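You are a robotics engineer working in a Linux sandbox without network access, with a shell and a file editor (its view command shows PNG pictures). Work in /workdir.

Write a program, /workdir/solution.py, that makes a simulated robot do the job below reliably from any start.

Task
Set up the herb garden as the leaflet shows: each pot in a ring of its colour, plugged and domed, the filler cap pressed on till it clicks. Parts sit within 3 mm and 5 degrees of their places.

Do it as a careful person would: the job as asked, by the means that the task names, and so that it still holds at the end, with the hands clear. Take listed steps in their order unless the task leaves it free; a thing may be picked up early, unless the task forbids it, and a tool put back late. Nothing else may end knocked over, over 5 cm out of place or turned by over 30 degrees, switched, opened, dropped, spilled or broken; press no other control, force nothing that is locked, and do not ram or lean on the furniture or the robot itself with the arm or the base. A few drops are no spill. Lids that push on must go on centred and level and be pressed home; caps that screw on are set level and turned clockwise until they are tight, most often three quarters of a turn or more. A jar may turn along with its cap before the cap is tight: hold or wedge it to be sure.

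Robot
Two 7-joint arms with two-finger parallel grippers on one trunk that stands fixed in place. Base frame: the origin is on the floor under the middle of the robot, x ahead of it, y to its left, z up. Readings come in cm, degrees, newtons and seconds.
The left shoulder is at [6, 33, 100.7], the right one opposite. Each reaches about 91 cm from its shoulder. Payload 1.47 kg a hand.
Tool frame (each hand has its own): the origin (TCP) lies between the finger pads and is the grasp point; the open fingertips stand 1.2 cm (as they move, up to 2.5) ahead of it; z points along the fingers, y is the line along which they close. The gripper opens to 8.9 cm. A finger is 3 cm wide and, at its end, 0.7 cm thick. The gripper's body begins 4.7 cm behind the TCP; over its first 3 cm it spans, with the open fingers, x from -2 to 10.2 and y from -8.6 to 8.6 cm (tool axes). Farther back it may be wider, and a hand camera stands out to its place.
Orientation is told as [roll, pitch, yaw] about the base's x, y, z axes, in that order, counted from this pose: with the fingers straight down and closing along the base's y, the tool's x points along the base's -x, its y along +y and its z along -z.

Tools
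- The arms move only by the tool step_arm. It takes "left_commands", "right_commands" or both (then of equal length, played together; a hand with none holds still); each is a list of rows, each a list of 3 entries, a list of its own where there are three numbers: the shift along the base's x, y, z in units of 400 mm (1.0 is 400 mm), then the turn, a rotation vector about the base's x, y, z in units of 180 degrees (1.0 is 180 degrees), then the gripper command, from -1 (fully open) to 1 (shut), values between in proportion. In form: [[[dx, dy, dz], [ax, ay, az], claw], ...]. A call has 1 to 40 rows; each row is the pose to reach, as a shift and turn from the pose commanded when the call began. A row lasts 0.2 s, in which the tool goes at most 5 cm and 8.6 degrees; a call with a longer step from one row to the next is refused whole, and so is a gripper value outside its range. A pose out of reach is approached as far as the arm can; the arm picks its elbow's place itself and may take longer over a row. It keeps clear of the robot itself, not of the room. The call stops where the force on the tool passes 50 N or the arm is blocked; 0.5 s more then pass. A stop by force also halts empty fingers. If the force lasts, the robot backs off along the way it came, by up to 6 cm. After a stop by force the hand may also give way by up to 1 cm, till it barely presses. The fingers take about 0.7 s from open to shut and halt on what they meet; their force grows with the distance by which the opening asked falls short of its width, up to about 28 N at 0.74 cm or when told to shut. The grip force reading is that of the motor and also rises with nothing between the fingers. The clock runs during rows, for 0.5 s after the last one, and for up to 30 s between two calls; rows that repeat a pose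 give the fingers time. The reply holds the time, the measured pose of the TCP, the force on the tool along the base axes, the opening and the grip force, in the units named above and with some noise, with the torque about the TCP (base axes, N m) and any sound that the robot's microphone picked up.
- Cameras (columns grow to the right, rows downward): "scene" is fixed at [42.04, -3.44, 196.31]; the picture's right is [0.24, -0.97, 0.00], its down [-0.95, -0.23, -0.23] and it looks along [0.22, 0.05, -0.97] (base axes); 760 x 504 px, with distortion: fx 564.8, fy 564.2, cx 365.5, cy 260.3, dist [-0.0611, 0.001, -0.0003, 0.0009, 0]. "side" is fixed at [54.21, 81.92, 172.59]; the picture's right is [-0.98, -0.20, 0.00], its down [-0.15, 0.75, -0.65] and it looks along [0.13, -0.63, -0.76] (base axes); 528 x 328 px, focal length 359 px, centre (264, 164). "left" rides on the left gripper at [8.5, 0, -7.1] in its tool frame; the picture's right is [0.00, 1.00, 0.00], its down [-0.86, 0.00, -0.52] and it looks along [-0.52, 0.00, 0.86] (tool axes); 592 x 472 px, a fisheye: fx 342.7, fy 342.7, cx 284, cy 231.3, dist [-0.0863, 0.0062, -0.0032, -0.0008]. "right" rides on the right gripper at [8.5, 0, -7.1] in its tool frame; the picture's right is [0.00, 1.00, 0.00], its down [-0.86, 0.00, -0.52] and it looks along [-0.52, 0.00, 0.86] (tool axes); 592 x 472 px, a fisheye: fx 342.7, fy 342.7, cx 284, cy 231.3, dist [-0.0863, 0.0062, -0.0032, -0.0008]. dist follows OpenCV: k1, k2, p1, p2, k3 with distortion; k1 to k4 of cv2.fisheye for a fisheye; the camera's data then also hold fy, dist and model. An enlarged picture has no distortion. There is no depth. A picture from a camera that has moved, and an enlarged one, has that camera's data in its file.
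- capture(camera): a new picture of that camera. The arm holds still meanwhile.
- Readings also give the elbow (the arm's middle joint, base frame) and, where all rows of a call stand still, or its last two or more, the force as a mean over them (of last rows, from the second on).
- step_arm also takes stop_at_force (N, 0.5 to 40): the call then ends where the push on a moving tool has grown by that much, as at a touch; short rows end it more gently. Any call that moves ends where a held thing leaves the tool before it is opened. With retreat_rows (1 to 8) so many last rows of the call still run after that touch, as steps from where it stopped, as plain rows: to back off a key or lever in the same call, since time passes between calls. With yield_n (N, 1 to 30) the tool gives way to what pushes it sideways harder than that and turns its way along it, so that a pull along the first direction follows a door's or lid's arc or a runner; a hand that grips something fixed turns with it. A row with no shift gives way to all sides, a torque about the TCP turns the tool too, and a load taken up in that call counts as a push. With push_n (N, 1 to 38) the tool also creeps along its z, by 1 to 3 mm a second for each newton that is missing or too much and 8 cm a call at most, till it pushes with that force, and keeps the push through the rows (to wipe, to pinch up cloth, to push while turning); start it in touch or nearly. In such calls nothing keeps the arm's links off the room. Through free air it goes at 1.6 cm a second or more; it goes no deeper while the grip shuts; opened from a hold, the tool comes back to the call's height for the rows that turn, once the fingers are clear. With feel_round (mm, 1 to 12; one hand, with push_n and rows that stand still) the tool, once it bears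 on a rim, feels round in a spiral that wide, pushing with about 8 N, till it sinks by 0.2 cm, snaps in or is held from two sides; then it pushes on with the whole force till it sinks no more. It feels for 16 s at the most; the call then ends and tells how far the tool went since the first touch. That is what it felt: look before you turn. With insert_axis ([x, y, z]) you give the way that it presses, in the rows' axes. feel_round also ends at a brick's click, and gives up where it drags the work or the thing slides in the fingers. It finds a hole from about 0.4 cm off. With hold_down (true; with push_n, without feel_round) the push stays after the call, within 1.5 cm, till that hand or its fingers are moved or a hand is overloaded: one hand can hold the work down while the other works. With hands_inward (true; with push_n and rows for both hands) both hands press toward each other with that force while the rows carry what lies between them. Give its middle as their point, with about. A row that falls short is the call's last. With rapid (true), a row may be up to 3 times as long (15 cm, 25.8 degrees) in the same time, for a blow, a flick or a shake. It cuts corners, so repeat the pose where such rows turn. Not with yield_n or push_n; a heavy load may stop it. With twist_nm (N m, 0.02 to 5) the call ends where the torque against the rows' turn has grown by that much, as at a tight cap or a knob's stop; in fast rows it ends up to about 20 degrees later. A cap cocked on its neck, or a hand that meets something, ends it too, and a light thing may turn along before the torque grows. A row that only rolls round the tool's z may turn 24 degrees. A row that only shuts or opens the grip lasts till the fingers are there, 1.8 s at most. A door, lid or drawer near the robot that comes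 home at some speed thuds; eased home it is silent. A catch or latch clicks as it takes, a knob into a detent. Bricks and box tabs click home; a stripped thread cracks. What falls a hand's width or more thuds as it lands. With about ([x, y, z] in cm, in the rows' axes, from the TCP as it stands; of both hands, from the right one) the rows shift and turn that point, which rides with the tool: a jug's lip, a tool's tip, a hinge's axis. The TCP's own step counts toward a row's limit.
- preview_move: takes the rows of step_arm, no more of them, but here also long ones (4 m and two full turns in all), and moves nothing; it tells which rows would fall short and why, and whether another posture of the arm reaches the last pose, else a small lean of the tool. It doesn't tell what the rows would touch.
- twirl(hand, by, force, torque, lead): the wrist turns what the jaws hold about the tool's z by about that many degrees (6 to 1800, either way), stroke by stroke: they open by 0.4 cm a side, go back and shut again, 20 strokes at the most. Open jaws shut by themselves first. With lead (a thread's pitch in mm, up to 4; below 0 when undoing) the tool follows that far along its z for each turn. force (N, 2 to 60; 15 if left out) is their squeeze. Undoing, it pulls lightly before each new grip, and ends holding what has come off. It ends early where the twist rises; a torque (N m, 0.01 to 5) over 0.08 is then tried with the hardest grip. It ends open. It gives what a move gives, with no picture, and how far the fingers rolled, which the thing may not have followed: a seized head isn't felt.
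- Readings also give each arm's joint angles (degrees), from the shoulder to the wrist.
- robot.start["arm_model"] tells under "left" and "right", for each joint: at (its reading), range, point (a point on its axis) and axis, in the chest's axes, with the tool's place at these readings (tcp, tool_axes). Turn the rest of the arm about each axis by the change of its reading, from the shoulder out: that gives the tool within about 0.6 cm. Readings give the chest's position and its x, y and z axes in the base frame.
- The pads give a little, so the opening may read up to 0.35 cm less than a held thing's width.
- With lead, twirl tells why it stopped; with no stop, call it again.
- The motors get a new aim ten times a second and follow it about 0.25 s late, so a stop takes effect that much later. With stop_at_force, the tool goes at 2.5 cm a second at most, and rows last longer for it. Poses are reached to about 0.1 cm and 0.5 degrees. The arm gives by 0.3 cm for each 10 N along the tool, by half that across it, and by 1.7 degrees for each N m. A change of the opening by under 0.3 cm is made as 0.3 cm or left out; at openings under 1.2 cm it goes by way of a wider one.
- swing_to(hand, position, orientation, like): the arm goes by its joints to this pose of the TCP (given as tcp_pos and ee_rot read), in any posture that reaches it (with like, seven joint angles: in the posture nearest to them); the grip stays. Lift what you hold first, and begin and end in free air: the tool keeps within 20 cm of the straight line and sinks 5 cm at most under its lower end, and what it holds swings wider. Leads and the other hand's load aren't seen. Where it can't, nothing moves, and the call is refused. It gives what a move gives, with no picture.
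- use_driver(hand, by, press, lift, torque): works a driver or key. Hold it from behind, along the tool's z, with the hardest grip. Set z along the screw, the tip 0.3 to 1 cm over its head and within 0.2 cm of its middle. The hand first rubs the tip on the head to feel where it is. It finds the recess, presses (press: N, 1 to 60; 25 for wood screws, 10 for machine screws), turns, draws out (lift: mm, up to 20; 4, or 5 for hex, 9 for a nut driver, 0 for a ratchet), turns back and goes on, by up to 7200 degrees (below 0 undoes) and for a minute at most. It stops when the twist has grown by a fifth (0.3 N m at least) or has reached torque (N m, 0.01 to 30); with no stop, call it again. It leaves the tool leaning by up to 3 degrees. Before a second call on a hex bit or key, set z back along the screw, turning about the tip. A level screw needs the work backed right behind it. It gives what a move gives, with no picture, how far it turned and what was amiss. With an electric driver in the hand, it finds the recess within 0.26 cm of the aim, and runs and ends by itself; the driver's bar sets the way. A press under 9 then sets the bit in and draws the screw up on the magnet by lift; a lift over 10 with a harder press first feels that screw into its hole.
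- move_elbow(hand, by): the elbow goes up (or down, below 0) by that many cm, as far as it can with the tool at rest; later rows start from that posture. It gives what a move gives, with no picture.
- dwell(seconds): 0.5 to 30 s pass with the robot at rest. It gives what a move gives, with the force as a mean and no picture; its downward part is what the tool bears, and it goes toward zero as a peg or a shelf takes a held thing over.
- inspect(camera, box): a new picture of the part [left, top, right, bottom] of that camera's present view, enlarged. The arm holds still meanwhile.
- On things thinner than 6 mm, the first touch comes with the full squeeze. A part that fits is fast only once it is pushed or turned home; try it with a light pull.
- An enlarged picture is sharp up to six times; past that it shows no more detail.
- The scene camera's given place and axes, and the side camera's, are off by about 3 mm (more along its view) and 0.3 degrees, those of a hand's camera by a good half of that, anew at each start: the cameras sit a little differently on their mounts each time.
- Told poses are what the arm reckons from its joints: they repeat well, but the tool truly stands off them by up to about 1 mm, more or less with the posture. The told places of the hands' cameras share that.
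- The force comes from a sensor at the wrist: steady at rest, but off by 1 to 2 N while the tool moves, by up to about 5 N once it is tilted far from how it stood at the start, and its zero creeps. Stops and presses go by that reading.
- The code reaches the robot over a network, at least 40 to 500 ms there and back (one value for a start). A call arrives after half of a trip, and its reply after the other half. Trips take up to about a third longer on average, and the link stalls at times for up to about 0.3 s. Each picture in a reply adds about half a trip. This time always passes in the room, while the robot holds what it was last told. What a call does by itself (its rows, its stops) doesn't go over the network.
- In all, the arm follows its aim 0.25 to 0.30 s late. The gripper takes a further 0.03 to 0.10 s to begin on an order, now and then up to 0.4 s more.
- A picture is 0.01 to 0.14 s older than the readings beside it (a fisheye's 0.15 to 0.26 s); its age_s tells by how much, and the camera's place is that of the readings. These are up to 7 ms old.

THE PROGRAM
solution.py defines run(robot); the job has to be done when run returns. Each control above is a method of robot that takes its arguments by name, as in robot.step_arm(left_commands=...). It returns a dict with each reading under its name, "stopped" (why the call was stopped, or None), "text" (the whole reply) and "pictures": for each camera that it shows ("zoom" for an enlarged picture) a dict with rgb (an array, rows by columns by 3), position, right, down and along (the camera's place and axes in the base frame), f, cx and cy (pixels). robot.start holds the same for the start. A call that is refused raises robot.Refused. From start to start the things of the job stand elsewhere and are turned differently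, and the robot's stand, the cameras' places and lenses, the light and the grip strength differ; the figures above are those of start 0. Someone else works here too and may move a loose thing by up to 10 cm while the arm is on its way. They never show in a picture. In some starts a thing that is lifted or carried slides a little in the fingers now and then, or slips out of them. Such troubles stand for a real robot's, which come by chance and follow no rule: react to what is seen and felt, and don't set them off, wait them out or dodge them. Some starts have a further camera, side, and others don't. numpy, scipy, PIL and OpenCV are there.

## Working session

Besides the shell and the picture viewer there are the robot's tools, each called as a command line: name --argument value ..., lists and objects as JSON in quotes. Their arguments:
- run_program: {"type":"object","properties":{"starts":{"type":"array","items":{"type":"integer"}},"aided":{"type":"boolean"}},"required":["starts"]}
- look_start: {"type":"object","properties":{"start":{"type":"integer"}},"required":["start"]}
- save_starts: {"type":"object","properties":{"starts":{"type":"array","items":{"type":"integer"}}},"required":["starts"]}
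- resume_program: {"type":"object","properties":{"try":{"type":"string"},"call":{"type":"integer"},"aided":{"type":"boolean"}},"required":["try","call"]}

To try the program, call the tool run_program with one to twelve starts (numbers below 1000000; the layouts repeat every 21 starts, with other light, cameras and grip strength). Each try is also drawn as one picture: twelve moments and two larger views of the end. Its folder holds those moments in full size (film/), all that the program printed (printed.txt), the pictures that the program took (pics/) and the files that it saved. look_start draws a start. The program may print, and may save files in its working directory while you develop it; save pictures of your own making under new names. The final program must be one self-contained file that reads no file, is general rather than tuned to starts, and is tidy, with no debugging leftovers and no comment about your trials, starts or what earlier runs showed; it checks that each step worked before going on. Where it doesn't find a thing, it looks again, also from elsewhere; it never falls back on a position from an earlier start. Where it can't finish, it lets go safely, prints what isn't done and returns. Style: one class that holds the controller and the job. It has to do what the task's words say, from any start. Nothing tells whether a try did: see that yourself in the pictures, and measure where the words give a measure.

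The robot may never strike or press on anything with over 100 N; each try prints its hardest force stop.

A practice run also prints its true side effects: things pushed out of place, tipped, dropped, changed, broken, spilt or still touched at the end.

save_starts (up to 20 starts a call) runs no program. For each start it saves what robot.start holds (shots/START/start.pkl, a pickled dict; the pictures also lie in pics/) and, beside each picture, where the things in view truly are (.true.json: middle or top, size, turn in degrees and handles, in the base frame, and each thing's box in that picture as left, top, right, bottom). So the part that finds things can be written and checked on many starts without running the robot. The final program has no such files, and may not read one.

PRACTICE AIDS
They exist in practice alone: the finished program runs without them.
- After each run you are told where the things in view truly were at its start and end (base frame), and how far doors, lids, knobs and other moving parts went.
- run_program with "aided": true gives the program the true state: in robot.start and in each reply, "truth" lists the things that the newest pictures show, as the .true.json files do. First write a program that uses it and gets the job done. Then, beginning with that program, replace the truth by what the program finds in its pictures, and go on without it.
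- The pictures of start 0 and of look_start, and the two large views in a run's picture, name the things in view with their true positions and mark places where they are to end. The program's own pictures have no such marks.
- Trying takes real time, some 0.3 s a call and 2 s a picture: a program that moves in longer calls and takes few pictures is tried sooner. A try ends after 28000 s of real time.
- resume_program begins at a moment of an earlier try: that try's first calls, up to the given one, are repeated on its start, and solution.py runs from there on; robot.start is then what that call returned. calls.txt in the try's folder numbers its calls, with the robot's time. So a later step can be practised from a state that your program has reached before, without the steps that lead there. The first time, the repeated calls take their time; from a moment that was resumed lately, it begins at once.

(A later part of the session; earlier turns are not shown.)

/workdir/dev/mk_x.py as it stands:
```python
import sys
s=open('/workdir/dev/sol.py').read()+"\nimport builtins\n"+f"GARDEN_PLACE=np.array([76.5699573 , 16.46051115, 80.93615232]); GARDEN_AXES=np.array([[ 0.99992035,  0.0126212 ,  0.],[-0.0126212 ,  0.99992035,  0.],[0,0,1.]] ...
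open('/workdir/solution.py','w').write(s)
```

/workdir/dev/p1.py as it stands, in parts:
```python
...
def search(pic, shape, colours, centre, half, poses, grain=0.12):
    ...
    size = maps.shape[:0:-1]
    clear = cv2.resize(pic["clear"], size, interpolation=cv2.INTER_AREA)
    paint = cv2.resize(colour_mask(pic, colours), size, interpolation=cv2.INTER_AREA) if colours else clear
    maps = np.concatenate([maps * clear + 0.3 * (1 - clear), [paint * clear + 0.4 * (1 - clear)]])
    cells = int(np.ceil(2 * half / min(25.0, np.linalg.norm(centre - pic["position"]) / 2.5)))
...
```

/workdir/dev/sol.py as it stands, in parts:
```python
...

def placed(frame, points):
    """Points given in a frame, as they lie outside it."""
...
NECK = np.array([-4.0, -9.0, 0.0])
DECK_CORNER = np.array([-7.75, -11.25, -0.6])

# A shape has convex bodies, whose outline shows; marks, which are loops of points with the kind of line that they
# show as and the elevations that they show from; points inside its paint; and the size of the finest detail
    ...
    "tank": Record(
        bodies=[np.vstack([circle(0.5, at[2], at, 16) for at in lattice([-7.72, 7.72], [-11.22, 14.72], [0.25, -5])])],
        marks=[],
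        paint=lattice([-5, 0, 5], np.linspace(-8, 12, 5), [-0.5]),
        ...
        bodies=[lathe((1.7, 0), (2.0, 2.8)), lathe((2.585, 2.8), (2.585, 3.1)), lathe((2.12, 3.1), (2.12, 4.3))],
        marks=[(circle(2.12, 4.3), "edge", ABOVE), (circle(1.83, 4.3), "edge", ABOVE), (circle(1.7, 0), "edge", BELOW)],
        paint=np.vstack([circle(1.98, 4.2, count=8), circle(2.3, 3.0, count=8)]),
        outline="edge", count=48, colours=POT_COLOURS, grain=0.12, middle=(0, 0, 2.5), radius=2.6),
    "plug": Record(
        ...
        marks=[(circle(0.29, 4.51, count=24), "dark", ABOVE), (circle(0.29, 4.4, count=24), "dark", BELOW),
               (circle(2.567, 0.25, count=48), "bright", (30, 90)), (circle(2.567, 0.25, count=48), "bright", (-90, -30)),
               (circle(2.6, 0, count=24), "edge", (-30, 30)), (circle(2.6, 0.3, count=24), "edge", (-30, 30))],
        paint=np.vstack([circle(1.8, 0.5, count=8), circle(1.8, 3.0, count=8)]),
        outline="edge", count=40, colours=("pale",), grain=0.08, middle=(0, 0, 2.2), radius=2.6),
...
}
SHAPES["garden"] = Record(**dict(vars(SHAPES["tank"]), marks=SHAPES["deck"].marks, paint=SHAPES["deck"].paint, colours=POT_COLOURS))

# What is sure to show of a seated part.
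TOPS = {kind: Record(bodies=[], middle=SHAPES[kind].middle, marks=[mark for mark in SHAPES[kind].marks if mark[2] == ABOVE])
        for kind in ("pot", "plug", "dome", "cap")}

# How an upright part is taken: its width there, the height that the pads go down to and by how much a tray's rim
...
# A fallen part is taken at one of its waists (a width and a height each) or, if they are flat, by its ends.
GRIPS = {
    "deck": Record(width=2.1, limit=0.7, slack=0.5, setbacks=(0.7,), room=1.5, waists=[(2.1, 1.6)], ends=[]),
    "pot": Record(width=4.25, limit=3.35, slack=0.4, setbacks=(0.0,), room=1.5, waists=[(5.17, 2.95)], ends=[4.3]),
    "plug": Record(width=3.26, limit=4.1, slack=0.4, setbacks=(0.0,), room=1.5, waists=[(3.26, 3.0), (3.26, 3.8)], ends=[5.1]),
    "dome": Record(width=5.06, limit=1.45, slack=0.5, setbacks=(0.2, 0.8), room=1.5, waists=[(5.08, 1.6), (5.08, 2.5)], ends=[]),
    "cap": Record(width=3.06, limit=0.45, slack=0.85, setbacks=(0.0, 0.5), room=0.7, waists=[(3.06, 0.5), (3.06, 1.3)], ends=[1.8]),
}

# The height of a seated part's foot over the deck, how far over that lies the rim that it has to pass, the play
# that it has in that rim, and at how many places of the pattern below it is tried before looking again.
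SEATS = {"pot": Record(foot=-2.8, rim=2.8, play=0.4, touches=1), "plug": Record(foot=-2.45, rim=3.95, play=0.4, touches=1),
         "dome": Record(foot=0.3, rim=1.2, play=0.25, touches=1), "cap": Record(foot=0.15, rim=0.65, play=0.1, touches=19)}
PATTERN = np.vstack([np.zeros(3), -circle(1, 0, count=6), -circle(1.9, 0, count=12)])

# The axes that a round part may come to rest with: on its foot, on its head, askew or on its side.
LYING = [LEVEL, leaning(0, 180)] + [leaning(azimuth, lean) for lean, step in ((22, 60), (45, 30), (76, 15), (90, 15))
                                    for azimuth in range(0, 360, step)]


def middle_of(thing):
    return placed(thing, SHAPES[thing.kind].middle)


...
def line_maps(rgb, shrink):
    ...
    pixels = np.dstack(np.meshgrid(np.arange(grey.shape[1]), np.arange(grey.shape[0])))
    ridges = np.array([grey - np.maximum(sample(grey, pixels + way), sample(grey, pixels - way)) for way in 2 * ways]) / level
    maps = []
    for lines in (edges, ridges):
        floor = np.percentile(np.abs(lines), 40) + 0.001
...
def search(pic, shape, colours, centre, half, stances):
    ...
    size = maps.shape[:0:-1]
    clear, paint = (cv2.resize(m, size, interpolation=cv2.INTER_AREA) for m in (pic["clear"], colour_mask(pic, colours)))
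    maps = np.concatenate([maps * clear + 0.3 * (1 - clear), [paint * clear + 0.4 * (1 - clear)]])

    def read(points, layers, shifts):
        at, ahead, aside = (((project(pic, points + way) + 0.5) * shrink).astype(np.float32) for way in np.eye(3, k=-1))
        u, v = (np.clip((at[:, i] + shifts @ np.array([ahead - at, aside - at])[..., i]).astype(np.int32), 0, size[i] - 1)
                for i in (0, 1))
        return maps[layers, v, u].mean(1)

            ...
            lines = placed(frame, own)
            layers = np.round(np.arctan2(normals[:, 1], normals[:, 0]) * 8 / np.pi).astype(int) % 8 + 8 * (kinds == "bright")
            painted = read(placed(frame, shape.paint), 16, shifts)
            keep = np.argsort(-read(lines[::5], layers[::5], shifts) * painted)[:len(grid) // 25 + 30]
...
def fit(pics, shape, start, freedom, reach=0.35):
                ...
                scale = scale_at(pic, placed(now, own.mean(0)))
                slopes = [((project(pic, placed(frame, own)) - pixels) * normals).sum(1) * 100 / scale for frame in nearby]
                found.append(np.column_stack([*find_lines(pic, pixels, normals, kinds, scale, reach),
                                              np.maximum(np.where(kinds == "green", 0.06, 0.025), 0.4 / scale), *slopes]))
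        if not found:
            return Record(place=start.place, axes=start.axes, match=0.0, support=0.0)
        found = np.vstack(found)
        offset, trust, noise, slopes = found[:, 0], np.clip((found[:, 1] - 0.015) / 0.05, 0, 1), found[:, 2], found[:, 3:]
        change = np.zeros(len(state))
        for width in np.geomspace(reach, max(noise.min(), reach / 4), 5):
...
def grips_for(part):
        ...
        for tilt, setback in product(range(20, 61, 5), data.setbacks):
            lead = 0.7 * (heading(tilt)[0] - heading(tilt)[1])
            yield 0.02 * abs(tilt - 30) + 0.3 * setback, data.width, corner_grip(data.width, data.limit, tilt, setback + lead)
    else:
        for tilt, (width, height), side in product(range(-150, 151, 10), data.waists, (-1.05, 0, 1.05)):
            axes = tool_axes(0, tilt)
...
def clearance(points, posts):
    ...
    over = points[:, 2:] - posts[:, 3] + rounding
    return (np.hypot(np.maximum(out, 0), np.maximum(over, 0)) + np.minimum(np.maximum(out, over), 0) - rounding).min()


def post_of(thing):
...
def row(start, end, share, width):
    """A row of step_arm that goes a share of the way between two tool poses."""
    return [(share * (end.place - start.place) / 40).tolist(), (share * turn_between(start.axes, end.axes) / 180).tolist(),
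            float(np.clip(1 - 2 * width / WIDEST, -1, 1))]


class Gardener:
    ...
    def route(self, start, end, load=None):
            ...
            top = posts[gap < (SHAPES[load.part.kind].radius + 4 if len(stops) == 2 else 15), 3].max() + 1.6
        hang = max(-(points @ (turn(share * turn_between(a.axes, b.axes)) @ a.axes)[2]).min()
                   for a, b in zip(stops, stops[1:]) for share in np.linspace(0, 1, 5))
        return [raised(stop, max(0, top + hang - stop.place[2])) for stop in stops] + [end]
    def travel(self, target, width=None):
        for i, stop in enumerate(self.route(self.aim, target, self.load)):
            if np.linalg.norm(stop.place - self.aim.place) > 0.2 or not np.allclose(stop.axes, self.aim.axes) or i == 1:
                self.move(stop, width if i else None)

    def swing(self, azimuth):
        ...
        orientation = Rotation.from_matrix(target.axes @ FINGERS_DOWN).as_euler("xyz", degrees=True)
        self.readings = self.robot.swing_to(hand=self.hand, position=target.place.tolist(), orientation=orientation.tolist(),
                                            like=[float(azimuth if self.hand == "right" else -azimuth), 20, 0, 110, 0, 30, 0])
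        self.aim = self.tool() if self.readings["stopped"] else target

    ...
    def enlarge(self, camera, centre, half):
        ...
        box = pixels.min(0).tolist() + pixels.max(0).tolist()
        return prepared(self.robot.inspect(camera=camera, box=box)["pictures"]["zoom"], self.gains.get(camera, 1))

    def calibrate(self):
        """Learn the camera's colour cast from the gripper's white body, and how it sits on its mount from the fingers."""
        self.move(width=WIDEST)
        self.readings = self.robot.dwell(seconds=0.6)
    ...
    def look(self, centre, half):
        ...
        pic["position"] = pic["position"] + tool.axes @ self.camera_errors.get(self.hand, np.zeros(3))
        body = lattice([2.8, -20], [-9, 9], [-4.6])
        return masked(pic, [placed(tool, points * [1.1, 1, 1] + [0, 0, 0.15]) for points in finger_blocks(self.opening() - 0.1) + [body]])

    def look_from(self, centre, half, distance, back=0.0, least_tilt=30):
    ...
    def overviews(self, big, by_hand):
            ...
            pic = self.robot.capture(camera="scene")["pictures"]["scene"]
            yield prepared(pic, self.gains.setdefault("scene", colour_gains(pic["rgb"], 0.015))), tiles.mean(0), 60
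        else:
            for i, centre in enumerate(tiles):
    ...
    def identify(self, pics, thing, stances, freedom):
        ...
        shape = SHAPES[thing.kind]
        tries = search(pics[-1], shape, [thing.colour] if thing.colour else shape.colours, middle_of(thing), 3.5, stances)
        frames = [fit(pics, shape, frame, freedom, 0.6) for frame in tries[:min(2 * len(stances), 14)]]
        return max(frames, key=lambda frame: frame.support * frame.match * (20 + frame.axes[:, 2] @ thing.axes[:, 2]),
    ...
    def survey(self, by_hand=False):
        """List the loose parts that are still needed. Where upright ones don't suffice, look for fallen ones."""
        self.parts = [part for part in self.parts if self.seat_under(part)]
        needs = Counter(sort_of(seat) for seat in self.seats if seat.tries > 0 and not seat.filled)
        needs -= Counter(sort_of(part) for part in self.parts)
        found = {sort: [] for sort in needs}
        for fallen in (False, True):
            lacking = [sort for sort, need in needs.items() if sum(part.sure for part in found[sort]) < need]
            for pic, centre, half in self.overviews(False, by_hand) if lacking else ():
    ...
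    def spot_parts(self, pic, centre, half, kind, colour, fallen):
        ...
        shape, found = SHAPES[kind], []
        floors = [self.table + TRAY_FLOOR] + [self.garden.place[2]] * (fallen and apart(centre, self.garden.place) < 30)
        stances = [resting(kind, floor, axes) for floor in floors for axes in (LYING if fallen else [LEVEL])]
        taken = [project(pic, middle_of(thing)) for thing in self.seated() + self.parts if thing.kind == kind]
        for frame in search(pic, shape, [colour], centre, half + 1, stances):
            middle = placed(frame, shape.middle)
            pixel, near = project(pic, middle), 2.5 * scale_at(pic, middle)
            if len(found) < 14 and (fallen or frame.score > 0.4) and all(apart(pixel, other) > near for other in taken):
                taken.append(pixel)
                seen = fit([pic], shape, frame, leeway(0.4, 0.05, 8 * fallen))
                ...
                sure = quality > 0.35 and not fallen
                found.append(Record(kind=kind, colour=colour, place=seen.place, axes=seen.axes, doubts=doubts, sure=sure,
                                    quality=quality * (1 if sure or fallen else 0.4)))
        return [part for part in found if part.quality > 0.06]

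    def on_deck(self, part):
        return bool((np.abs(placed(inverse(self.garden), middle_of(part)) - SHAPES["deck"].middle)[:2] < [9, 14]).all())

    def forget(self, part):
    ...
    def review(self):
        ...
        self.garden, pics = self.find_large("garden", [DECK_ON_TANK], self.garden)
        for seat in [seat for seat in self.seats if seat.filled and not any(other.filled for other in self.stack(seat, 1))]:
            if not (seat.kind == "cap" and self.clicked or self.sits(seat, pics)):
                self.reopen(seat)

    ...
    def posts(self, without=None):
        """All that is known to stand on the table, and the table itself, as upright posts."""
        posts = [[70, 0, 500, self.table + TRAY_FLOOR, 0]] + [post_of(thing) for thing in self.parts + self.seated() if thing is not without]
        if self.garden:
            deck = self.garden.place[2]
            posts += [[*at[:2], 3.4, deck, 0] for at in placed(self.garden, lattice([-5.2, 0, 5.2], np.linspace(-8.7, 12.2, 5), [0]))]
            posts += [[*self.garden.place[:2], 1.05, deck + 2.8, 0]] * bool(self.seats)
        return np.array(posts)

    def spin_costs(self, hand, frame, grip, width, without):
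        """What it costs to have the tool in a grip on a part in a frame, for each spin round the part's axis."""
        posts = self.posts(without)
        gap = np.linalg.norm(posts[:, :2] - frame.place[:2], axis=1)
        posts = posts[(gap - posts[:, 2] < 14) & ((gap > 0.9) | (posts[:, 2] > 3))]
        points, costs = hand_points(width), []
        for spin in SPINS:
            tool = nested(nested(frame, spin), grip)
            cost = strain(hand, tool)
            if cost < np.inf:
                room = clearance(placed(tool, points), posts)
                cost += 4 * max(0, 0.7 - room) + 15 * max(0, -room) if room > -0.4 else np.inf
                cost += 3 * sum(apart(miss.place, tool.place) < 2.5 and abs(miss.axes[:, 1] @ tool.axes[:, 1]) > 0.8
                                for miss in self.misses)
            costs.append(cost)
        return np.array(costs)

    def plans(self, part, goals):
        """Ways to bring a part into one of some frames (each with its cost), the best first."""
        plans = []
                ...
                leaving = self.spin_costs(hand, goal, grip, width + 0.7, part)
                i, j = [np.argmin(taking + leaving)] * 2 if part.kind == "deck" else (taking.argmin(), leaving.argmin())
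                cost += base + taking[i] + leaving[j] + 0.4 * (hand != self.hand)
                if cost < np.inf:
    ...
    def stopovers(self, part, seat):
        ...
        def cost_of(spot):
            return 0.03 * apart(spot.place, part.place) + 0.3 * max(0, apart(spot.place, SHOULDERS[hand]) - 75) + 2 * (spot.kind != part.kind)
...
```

```bash
cd /workdir; cat > /tmp/ed.py <<'EOF'
s=open('/workdir/dev/sol.py').read()
def rep(a,b):
    global s
    assert s.count(a)==1,(s.count(a),a)
    s=s.replace(a,b)
rep('''        marks=[(circle(2.12, 4.3), "edge", ABOVE), (circle(1.83, 4.3), "edge", ABOVE), (circle(1.7, 0), "edge", BELOW)],
''','''        marks=[(circle(2.12, 4.3), "edge", ABOVE), (circle(1.83, 4.3), "edge", ABOVE),
               (circle(1.7, 0), "edge", BELOW)],
''')
rep('''        bodies=[np.vstack([circle(0.5, at[2], at, 16) for at in lattice([-7.72, 7.72], [-11.22, 14.72], [0.25, -5])])],
''','''        bodies=[np.vstack([circle(0.5, at[2], at, 16) for at in TANK_CORNERS])],
''')
rep('''DECK_CORNER = np.array([-7.75, -11.25, -0.6])
''','''DECK_CORNER = np.array([-7.75, -11.25, -0.6])
TANK_CORNERS = lattice([-7.72, 7.72], [-11.22, 14.72], [0.25, -5])
''')
rep('''               (circle(2.567, 0.25, count=48), "bright", (30, 90)), (circle(2.567, 0.25, count=48), "bright", (-90, -30)),
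''','''               (circle(2.567, 0.25, count=48), "bright", (30, 90)),
               (circle(2.567, 0.25, count=48), "bright", (-90, -30)),
''')
rep('''SHAPES["garden"] = Record(**dict(vars(SHAPES["tank"]), marks=SHAPES["deck"].marks, paint=SHAPES["deck"].paint, colours=POT_COLOURS))
''','''SHAPES["garden"] = Record(**dict(vars(SHAPES["tank"]), marks=SHAPES["deck"].marks, paint=SHAPES["deck"].paint,
                                 colours=POT_COLOURS))
''')
rep('''TOPS = {kind: Record(bodies=[], middle=SHAPES[kind].middle, marks=[mark for mark in SHAPES[kind].marks if mark[2] == ABOVE])
        for kind in ("pot", "plug", "dome", "cap")}
''','''TOPS = {kind: Record(bodies=[], middle=shape.middle, marks=[mark for mark in shape.marks if mark[2] == ABOVE])
        for kind, shape in SHAPES.items()}
''')
a=s.index('GRIPS = {'); b=s.index('PATTERN =')
s=s[:a]+'''GRIPS = {
    "deck": Record(width=2.1, limit=0.7, slack=0.5, setbacks=(0.7,), room=1.5,
                   waists=[(2.1, 1.6)], ends=[]),
    "pot": Record(width=4.25, limit=3.35, slack=0.4, setbacks=(0.0,), room=1.5,
                  waists=[(5.17, 2.95)], ends=[4.3]),
    "plug": Record(width=3.26, limit=4.1, slack=0.4, setbacks=(0.0,), room=1.5,
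                   waists=[(3.26, 3.0), (3.26, 3.8), (2.98, 1.4)], ends=[5.1]),
    "dome": Record(width=5.06, limit=1.45, slack=0.5, setbacks=(0.2, 0.8), room=1.5,
                   waists=[(5.08, 1.6), (5.08, 2.5)], ends=[]),
    "cap": Record(width=3.06, limit=0.45, slack=0.85, setbacks=(0.0, 0.5), room=0.7,
                  waists=[(3.06, 0.5), (3.06, 1.3)], ends=[1.8]),
}

# The height of a seated part's foot over the deck, how far over that lies the rim that it has to pass, the play
# that it has in that rim, and at how many places of the pattern below it is tried before looking again.
SEATS = {
    "pot": Record(foot=-2.8, rim=2.8, play=0.4, touches=1),
    "plug": Record(foot=-2.45, rim=3.95, play=0.4, touches=1),
    "dome": Record(foot=0.3, rim=1.2, play=0.25, touches=1),
    "cap": Record(foot=0.15, rim=0.65, play=0.1, touches=19),
}
'''+s[b:]
rep('''LYING = [LEVEL, leaning(0, 180)] + [leaning(azimuth, lean) for lean, step in ((22, 60), (45, 30), (76, 15), (90, 15))
                                    for azimuth in range(0, 360, step)]
''','''LYING = [LEVEL, leaning(0, 180)] + [leaning(azimuth, lean)
                                    for lean, step in ((22, 60), (45, 30), (76, 15), (90, 15))
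                                    for azimuth in range(0, 360, step)]
''')
rep('''    ridges = np.array([grey - np.maximum(sample(grey, pixels + way), sample(grey, pixels - way)) for way in 2 * ways]) / level
''','''    ridges = np.array([grey - np.maximum(sample(grey, pixels + way), sample(grey, pixels - way))
                       for way in 2 * ways]) / level
''')
rep('''    clear, paint = (cv2.resize(m, size, interpolation=cv2.INTER_AREA) for m in (pic["clear"], colour_mask(pic, colours)))
''','''    clear = cv2.resize(pic["clear"], size, interpolation=cv2.INTER_AREA)
    paint = cv2.resize(colour_mask(pic, colours), size, interpolation=cv2.INTER_AREA)
''')
rep('''        at, ahead, aside = (((project(pic, points + way) + 0.5) * shrink).astype(np.float32) for way in np.eye(3, k=-1))
        u, v = (np.clip((at[:, i] + shifts @ np.array([ahead - at, aside - at])[..., i]).astype(np.int32), 0, size[i] - 1)
                for i in (0, 1))
''','''        pixels = ((project(pic, points + np.eye(3, k=-1)[:, None]) + 0.5) * shrink).astype(np.float32)
        at, slopes = pixels[0], pixels[1:] - pixels[0]
        u, v = (np.clip((at[:, i] + shifts @ slopes[..., i]).astype(np.int32), 0, size[i] - 1) for i in (0, 1))
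''')
rep('''            layers = np.round(np.arctan2(normals[:, 1], normals[:, 0]) * 8 / np.pi).astype(int) % 8 + 8 * (kinds == "bright")
''','''            directions = np.round(np.arctan2(normals[:, 1], normals[:, 0]) * 8 / np.pi).astype(int) % 8
            layers = directions + 8 * (kinds == "bright")
''')
rep('''                slopes = [((project(pic, placed(frame, own)) - pixels) * normals).sum(1) * 100 / scale for frame in nearby]
                found.append(np.column_stack([*find_lines(pic, pixels, normals, kinds, scale, reach),
                                              np.maximum(np.where(kinds == "green", 0.06, 0.025), 0.4 / scale), *slopes]))
''','''                slopes = [((project(pic, placed(frame, own)) - pixels) * normals).sum(1) * 100 / scale
                          for frame in nearby]
                noise = np.maximum(np.where(kinds == "green", 0.06, 0.025), 0.4 / scale)
                found.append(np.column_stack([*find_lines(pic, pixels, normals, kinds, scale, reach), noise, *slopes]))
''')
rep('''        offset, trust, noise, slopes = found[:, 0], np.clip((found[:, 1] - 0.015) / 0.05, 0, 1), found[:, 2], found[:, 3:]
''','''        offset, noise, slopes = found[:, 0], found[:, 2], found[:, 3:]
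        trust = np.clip((found[:, 1] - 0.015) / 0.05, 0, 1)
''')
rep('''            lead = 0.7 * (heading(tilt)[0] - heading(tilt)[1])
            yield 0.02 * abs(tilt - 30) + 0.3 * setback, data.width, corner_grip(data.width, data.limit, tilt, setback + lead)
''','''            lead = 0.7 * (heading(tilt)[0] - heading(tilt)[1])
            grip = corner_grip(data.width, data.limit, tilt, setback + lead)
            yield 0.02 * abs(tilt - 30) + 0.3 * setback, data.width, grip
''')
rep('''    return (np.hypot(np.maximum(out, 0), np.maximum(over, 0)) + np.minimum(np.maximum(out, over), 0) - rounding).min()

''','''    inside = np.minimum(np.maximum(out, over), 0)
    return (np.hypot(np.maximum(out, 0), np.maximum(over, 0)) + inside - rounding).min()


def exposure(points, kit, height):
    """How far some points dip below a height beside or behind the places of the kit, where other things stand."""
    low = points[points[:, 2] < height]
    over_kit = ((low[:, :1] - kit[:, 0] < 5) & (np.abs(low[:, 1:2] - kit[:, 1]) < 5)).any(1)
    return (height - low[~over_kit, 2]).max(initial=0)

''')
rep('''    return [(share * (end.place - start.place) / 40).tolist(), (share * turn_between(start.axes, end.axes) / 180).tolist(),
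            float(np.clip(1 - 2 * width / WIDEST, -1, 1))]
''','''    return [(share * (end.place - start.place) / 40).tolist(),
            (share * turn_between(start.axes, end.axes) / 180).tolist(),
            float(np.clip(1 - 2 * width / WIDEST, -1, 1))]
''')
rep('''def placed(frame, points):''','''def between(start, end, share):
    """The frame a share of the way from one to another."""
    return pose(start.place + share * (end.place - start.place),
                turn(share * turn_between(start.axes, end.axes)) @ start.axes)


def placed(frame, points):''')
rep('''        hang = max(-(points @ (turn(share * turn_between(a.axes, b.axes)) @ a.axes)[2]).min()
''','''        hang = max(-(points @ between(a, b, share).axes[2]).min()
''')
rep('''            if np.linalg.norm(stop.place - self.aim.place) > 0.2 or not np.allclose(stop.axes, self.aim.axes) or i == 1:
''','''            there = np.linalg.norm(stop.place - self.aim.place) < 0.2 and np.allclose(stop.axes, self.aim.axes)
            if i == 1 or not there:
''')
rep('''        self.readings = self.robot.swing_to(hand=self.hand, position=target.place.tolist(), orientation=orientation.tolist(),
                                            like=[float(azimuth if self.hand == "right" else -azimuth), 20, 0, 110, 0, 30, 0])
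''','''        posture = [float(azimuth if self.hand == "right" else -azimuth), 20, 0, 110, 0, 30, 0]
        self.readings = self.robot.swing_to(hand=self.hand, position=target.place.tolist(),
                                            orientation=orientation.tolist(), like=posture)
''')
rep('''        return prepared(self.robot.inspect(camera=camera, box=box)["pictures"]["zoom"], self.gains.get(camera, 1))
''','''        return prepared(self.robot.inspect(camera=camera, box=box)["pictures"]["zoom"], self.gains.get(camera, 1))
''')
rep('''        """Learn the camera's colour cast from the gripper's white body, and how it sits on its mount from the fingers."""
''','''        """Learn the camera's colour cast from the gripper's white body, and its true place from the fingers."""
''')
rep('''        body = lattice([2.8, -20], [-9, 9], [-4.6])
        return masked(pic, [placed(tool, points * [1.1, 1, 1] + [0, 0, 0.15]) for points in finger_blocks(self.opening() - 0.1) + [body]])
''','''        bodies = finger_blocks(self.opening() - 0.1) + [lattice([2.8, -20], [-9, 9], [-4.6])]
        return masked(pic, [placed(tool, points * [1.1, 1, 1] + [0, 0, 0.15]) for points in bodies])
''')
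rep('''            yield prepared(pic, self.gains.setdefault("scene", colour_gains(pic["rgb"], 0.015))), tiles.mean(0), 60
''','''            gains = self.gains.setdefault("scene", colour_gains(pic["rgb"], 0.015))
            yield prepared(pic, gains), tiles.mean(0), 60
''')
rep('''        tries = search(pics[-1], shape, [thing.colour] if thing.colour else shape.colours, middle_of(thing), 3.5, stances)
''','''        colours = [thing.colour] if thing.colour else shape.colours
        tries = search(pics[-1], shape, colours, middle_of(thing), 3.5, stances)
''')
rep('''        floors = [self.table + TRAY_FLOOR] + [self.garden.place[2]] * (fallen and apart(centre, self.garden.place) < 30)
''','''        floors = [self.table + TRAY_FLOOR]
        if fallen and apart(centre, self.garden.place) < 30:
            floors.append(self.garden.place[2])
''')
rep('''            if len(found) < 14 and (fallen or frame.score > 0.4) and all(apart(pixel, other) > near for other in taken):
''','''            fresh = all(apart(pixel, other) > near for other in taken)
            if fresh and len(found) < 14 and (fallen or frame.score > 0.4):
''')
rep('''                found.append(Record(kind=kind, colour=colour, place=seen.place, axes=seen.axes, doubts=doubts, sure=sure,
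                                    quality=quality * (1 if sure or fallen else 0.4)))
''','''                found.append(Record(kind=kind, colour=colour, place=seen.place, axes=seen.axes, doubts=doubts,
                                    sure=sure, quality=quality * (1 if sure or fallen else 0.4)))
''')
rep('''        return bool((np.abs(placed(inverse(self.garden), middle_of(part)) - SHAPES["deck"].middle)[:2] < [9, 14]).all())
''','''        x, y, _ = placed(inverse(self.garden), middle_of(part)) - SHAPES["deck"].middle
        return bool(abs(x) < 9 and abs(y) < 14)
''')
rep('''        for seat in [seat for seat in self.seats if seat.filled and not any(other.filled for other in self.stack(seat, 1))]:
            if not (seat.kind == "cap" and self.clicked or self.sits(seat, pics)):
''','''        uppermost = [seat for seat in self.seats if not any(other.filled for other in self.stack(seat, 1))]
        for seat in uppermost:
            if seat.filled and not (seat.kind == "cap" and self.clicked or self.sits(seat, pics)):
''')
rep('''        posts = [[70, 0, 500, self.table + TRAY_FLOOR, 0]] + [post_of(thing) for thing in self.parts + self.seated() if thing is not without]
        if self.garden:
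            deck = self.garden.place[2]
            posts += [[*at[:2], 3.4, deck, 0] for at in placed(self.garden, lattice([-5.2, 0, 5.2], np.linspace(-8.7, 12.2, 5), [0]))]
            posts += [[*self.garden.place[:2], 1.05, deck + 2.8, 0]] * bool(self.seats)
        return np.array(posts)
''','''        posts = [[70, 0, 500, self.table + TRAY_FLOOR, 0]]
        posts += [post_of(thing) for thing in self.parts + self.seated() if thing is not without]
        if self.garden:
            cover = placed(self.garden, lattice([-5.2, 0, 5.2], np.linspace(-8.7, 12.2, 5), [0]))
            posts += [[x, y, 3.4, top, 0] for x, y, top in cover]
        if self.seats:
            x, y, deck = self.garden.place
            posts.append([x, y, 1.05, deck + 2.8, 0])
        return np.array(posts)
''')
rep('''        posts = self.posts(without)
        gap = np.linalg.norm(posts[:, :2] - frame.place[:2], axis=1)
        posts = posts[(gap - posts[:, 2] < 14) & ((gap > 0.9) | (posts[:, 2] > 3))]
        points, costs = hand_points(width), []
        for spin in SPINS:
            tool = nested(nested(frame, spin), grip)
            cost = strain(hand, tool)
            if cost < np.inf:
                room = clearance(placed(tool, points), posts)
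                cost += 4 * max(0, 0.7 - room) + 15 * max(0, -room) if room > -0.4 else np.inf
                cost += 3 * sum(apart(miss.place, tool.place) < 2.5 and abs(miss.axes[:, 1] @ tool.axes[:, 1]) > 0.8
                                for miss in self.misses)
''','''        posts = self.posts(without)
        kit = np.vstack([posts[1:, :2], frame.place[:2]] + [spot.place[:2] for spot in self.spots])
        gap = np.linalg.norm(posts[:, :2] - frame.place[:2], axis=1)
        stacked = (gap < 0.9) & (posts[:, 2] < 3) & upright(frame)
        posts = posts[(gap - posts[:, 2] < 14) & ~stacked]
        own, costs = hand_points(width), []
        for spin in SPINS:
            tool = nested(nested(frame, spin), grip)
            cost = strain(hand, tool)
            if cost < np.inf:
                points = placed(tool, own)
                room = clearance(points, posts)
                cost += 4 * max(0, 0.7 - room) + 15 * max(0, -room) if room > -0.4 else np.inf
                cost += 0.8 * exposure(points, kit, self.table + 6)
                cost += 3 * sum(apart(miss.place, tool.place) < 2.5 and abs(miss.axes[:, 1] @ tool.axes[:, 1]) > 0.8
                                for miss in self.misses)
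''')
rep('''                i, j = [np.argmin(taking + leaving)] * 2 if part.kind == "deck" else (taking.argmin(), leaving.argmin())
''','''                i, j = taking.argmin(), leaving.argmin()
                if part.kind == "deck":
                    i = j = np.argmin(taking + leaving)
''')
rep('''            return 0.03 * apart(spot.place, part.place) + 0.3 * max(0, apart(spot.place, SHOULDERS[hand]) - 75) + 2 * (spot.kind != part.kind)
''','''            stretch = max(0, apart(spot.place, SHOULDERS[hand]) - 75)
            return 0.03 * apart(spot.place, part.place) + 0.3 * stretch + 2 * (spot.kind != part.kind)
''')
rep('''                goals.append((20 + cost_of(spot), pose([*(spot.place - axes @ SHAPES[part.kind].middle)[:2], height], axes)))
''','''                x, y, _ = spot.place - axes @ SHAPES[part.kind].middle
                goals.append((20 + cost_of(spot), pose([x, y, height], axes)))
''')
rep('''            rows = [row(self.aim, pose(a.place + share * (b.place - a.place), turn(share * turn_between(a.axes, b.axes)) @ a.axes),
                        1, self.width) for a, b in zip(stops, stops[1:]) for share in (1 / 3, 2 / 3, 1)]
''','''            rows = [row(self.aim, between(a, b, share), 1, self.width)
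                    for a, b in zip(stops, stops[1:]) for share in (1 / 3, 2 / 3, 1)]
''')
rep('''        if upright(part) and part.place[2] < self.table + 1 and all(apart(part.place, spot.place) > 2 for spot in self.spots):
            self.spots.append(Record(kind=part.kind, place=part.place))
''','''        standing = upright(part) and part.place[2] < self.table + 1
        if standing and all(apart(part.place, spot.place) > 2 for spot in self.spots):
            self.spots.append(Record(kind=part.kind, place=part.place))
''')
rep('''        if self.lower(self.garden) > 0.45:
            raise RuntimeError("the deck didn't sink into the tank")
''','''        if not -0.7 < self.lower(self.garden) < 0.45:
            raise RuntimeError("the deck didn't come to rest in the tank")
''')
rep('''        if placed(deck, surface_of("deck"))[:, 2].max() > self.garden.place[2] + 0.65 or apart(deck.place, self.garden.place) > 1:
''','''        proud = placed(deck, surface_of("deck"))[:, 2].max() - self.garden.place[2]
        if proud > 0.65 or apart(deck.place, self.garden.place) > 1:
''')
rep('''        rings = [max(POT_COLOURS, key=lambda colour: colour_share(pics, placed(deck, circle(2.6, 0, at)), colour)) for at in RINGS]
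''','''        rings = [max(POT_COLOURS, key=lambda colour: colour_share(pics, placed(deck, circle(2.6, 0, at)), colour))
                 for at in RINGS]
''')
rep('''            parts = [part for part in self.parts if sort_of(part) == sort_of(seat) and (self.seat_under(part) or seat) is seat]
            if parts and (by_hand or min(part.doubts for part in parts) < 3):
                part = min(parts, key=lambda part: (self.seat_under(part) is None, part.doubts, not self.on_deck(part),
                                                    not upright(part), -part.place[1]))
                return part
''','''            parts = [part for part in self.parts
                     if sort_of(part) == sort_of(seat) and (self.seat_under(part) or seat) is seat]
            if parts and (by_hand or min(part.doubts for part in parts) < 3):
                return min(parts, key=lambda part: (self.seat_under(part) is None, part.doubts, not self.on_deck(part),
                                                    not upright(part), -part.place[1]))
''')
rep('''                options.append((costs.min() + 0.03 * tilt + 0.5 * (hand != self.hand), hand, nested(nested(frame, SPINS[costs.argmin()]), grip)))
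''','''                tool = nested(nested(frame, SPINS[costs.argmin()]), grip)
                options.append((costs.min() + 0.03 * tilt + 0.5 * (hand != self.hand), hand, tool))
''')
rep('''    def clear_view(self):
''','''    def clear_view(self):
        """Park both hands from wherever they begin."""
''')
rep('''    def withdraw(self):
''','''    def withdraw(self):
        """Leave the garden with the hands clear of it."""
''')
open('/workdir/dev/sol.py','w').write(s)
EOF
python3 /tmp/ed.py; awk 'length>120{print FNR"("length"): "$0}' dev/sol.py
```

```text
(no output)
```

```bash
cd /workdir; cat > dev/a17.py <<'EOF'
import sys,time; sys.path.insert(0,'/workdir/dev')
from u import *
import sol_v3, sol
def tilt_az(m,plan, part):
    o = []
    for f in (part, plan.end):
        t = m.nested(f, plan.grip); o.append((round(float(np.degrees(np.arctan2(t.axes[0, 1], -t.axes[1, 1])))), round(float(np.degrees(np.arctan2(t.axes[2, 0], -t.axes[2, 2]))))))
    return o
L=load('017_start3')
e=L[68]; F=[f for f in e['fits'] if f['who'].startswith('identify')]; f=max(F,key=lambda f:f['out'].match*f['out'].support)['out']
for m in (sol_v3,sol):
    g=m.Gardener(Record(start={})); g.hand='left'; g.garden=e['garden']; g.seats=[Record(**s) for s in e['seats']]
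    part=Record(kind='pot',colour='purple',place=f.place,axes=f.axes,doubts=0)
    g.parts=[part]+[Record(kind=k,colour=None,place=foot(t),axes=LEVEL) for t in e['truth'] for k,n in (('pot','net pot'),('plug','plug')) if n in t['name'] and t['tilt']<5 and t['foot_top_z'][0]<77]
    g.spots=[Record(kind='pot',place=np.array([x,y,76.4])) for x,y in ((58,52),(65.2,52),(65.2,43),(57.7,43))]
    seat=[s for s in g.seats if not s.filled][0]
    t=time.time(); P=g.plans(part,g.stopovers(part,seat)); print(time.time()-t,[(p.hand,round(p.cost,2),tilt_az(m,p,part)) for p in P[:6]])
    pics=[pic_of(L[67]),pic_of(e)]
    r=m.search(pics[-1],m.SHAPES['pot'],POT_COLOURS,middle_of(part),3.5,[m.resting('pot',76.4,a) for a in m.LYING]); print([(x.place.round(2),round(x.score,3)) for x in r[:2]])
    for part in g.parts[1:]:
        P=g.plans(part,[(0,g.seat_frame(seat))]); print('  ',part.kind,part.place,[(p.hand,round(p.cost,2),tilt_az(m,p,part)) for p in P[:1]])
EOF
python3 dev/a17.py
```

```text
1.0901856422424316 [('left', np.float64(10.95), [(-59, 64), (20, -10)]), ('left', np.float64(11.09), [(115, -13), (20, 60)]), ('left', np.float64(11.1), [(115, -3), (20, 70)]), ('left', np.float64(11.12), [(118, -33), (20, 40)]), ('left', np.float64(11.12), [(118, -23), (20, 50)]), ('left', np.float64(11.13), [(-59, 54), (10, -20)])]
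[(array([69.32, 53.03, 78.23]), 0.97), (array([69.2 , 52.97, 78.98]), 0.847)]
   plug [62.1 23.5 76.4] [('left', np.float64(0.01), [(-10, 30), (-20, 30)])]
   pot [57.7 35.8 76.4] [('left', np.float64(0.25), [(0, 30), (-20, 30)])]
   plug [57.3 19.5 76.4] [('left', np.float64(0.06), [(-10, 30), (-20, 30)])]
   plug [62.1 15.5 76.4] [('left', np.float64(0.04), [(-20, 30), (-20, 30)])]
   plug [57.3 11.5 76.4] [('left', np.float64(0.04), [(-20, 30), (-20, 30)])]
   plug [62.1  7.5 76.4] [('left', np.float64(0.05), [(-20, 30), (-20, 30)])]
1.3073153495788574 [('left', np.float64(11.89), [(115, -13), (30, 60)]), ('left', np.float64(12.08), [(115, -13), (30, 60)]), ('left', np.float64(12.26), [(115, -23), (30, 50)]), ('left', np.float64(12.37), [(115, -13), (-30, 60)]), ('left', np.float64(12.45), [(115, -23), (30, 50)]), ('left', np.float64(12.64), [(115, -23), (-20, 50)])]
[(array([69.32, 53.03, 78.23]), 0.97), (array([69.2 , 52.97, 78.98]), 0.847)]
   plug [62.1 23.5 76.4] [('left', np.float64(0.01), [(-10, 30), (-20, 30)])]
   pot [57.7 35.8 76.4] [('left', np.float64(0.25), [(0, 30), (-20, 30)])]
   plug [57.3 19.5 76.4] [('left', np.float64(0.06), [(-10, 30), (-20, 30)])]
   plug [62.1 15.5 76.4] [('left', np.float64(0.04), [(-20, 30), (-20, 30)])]
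   plug [57.3 11.5 76.4] [('left', np.float64(0.04), [(-20, 30), (-20, 30)])]
   plug [62.1  7.5 76.4] [('left', np.float64(0.05), [(-20, 30), (-20, 30)])]
```

```bash
cd /workdir; python3 dev/build.py dev; grep -c DROPS solution.py
```

```text
0
```

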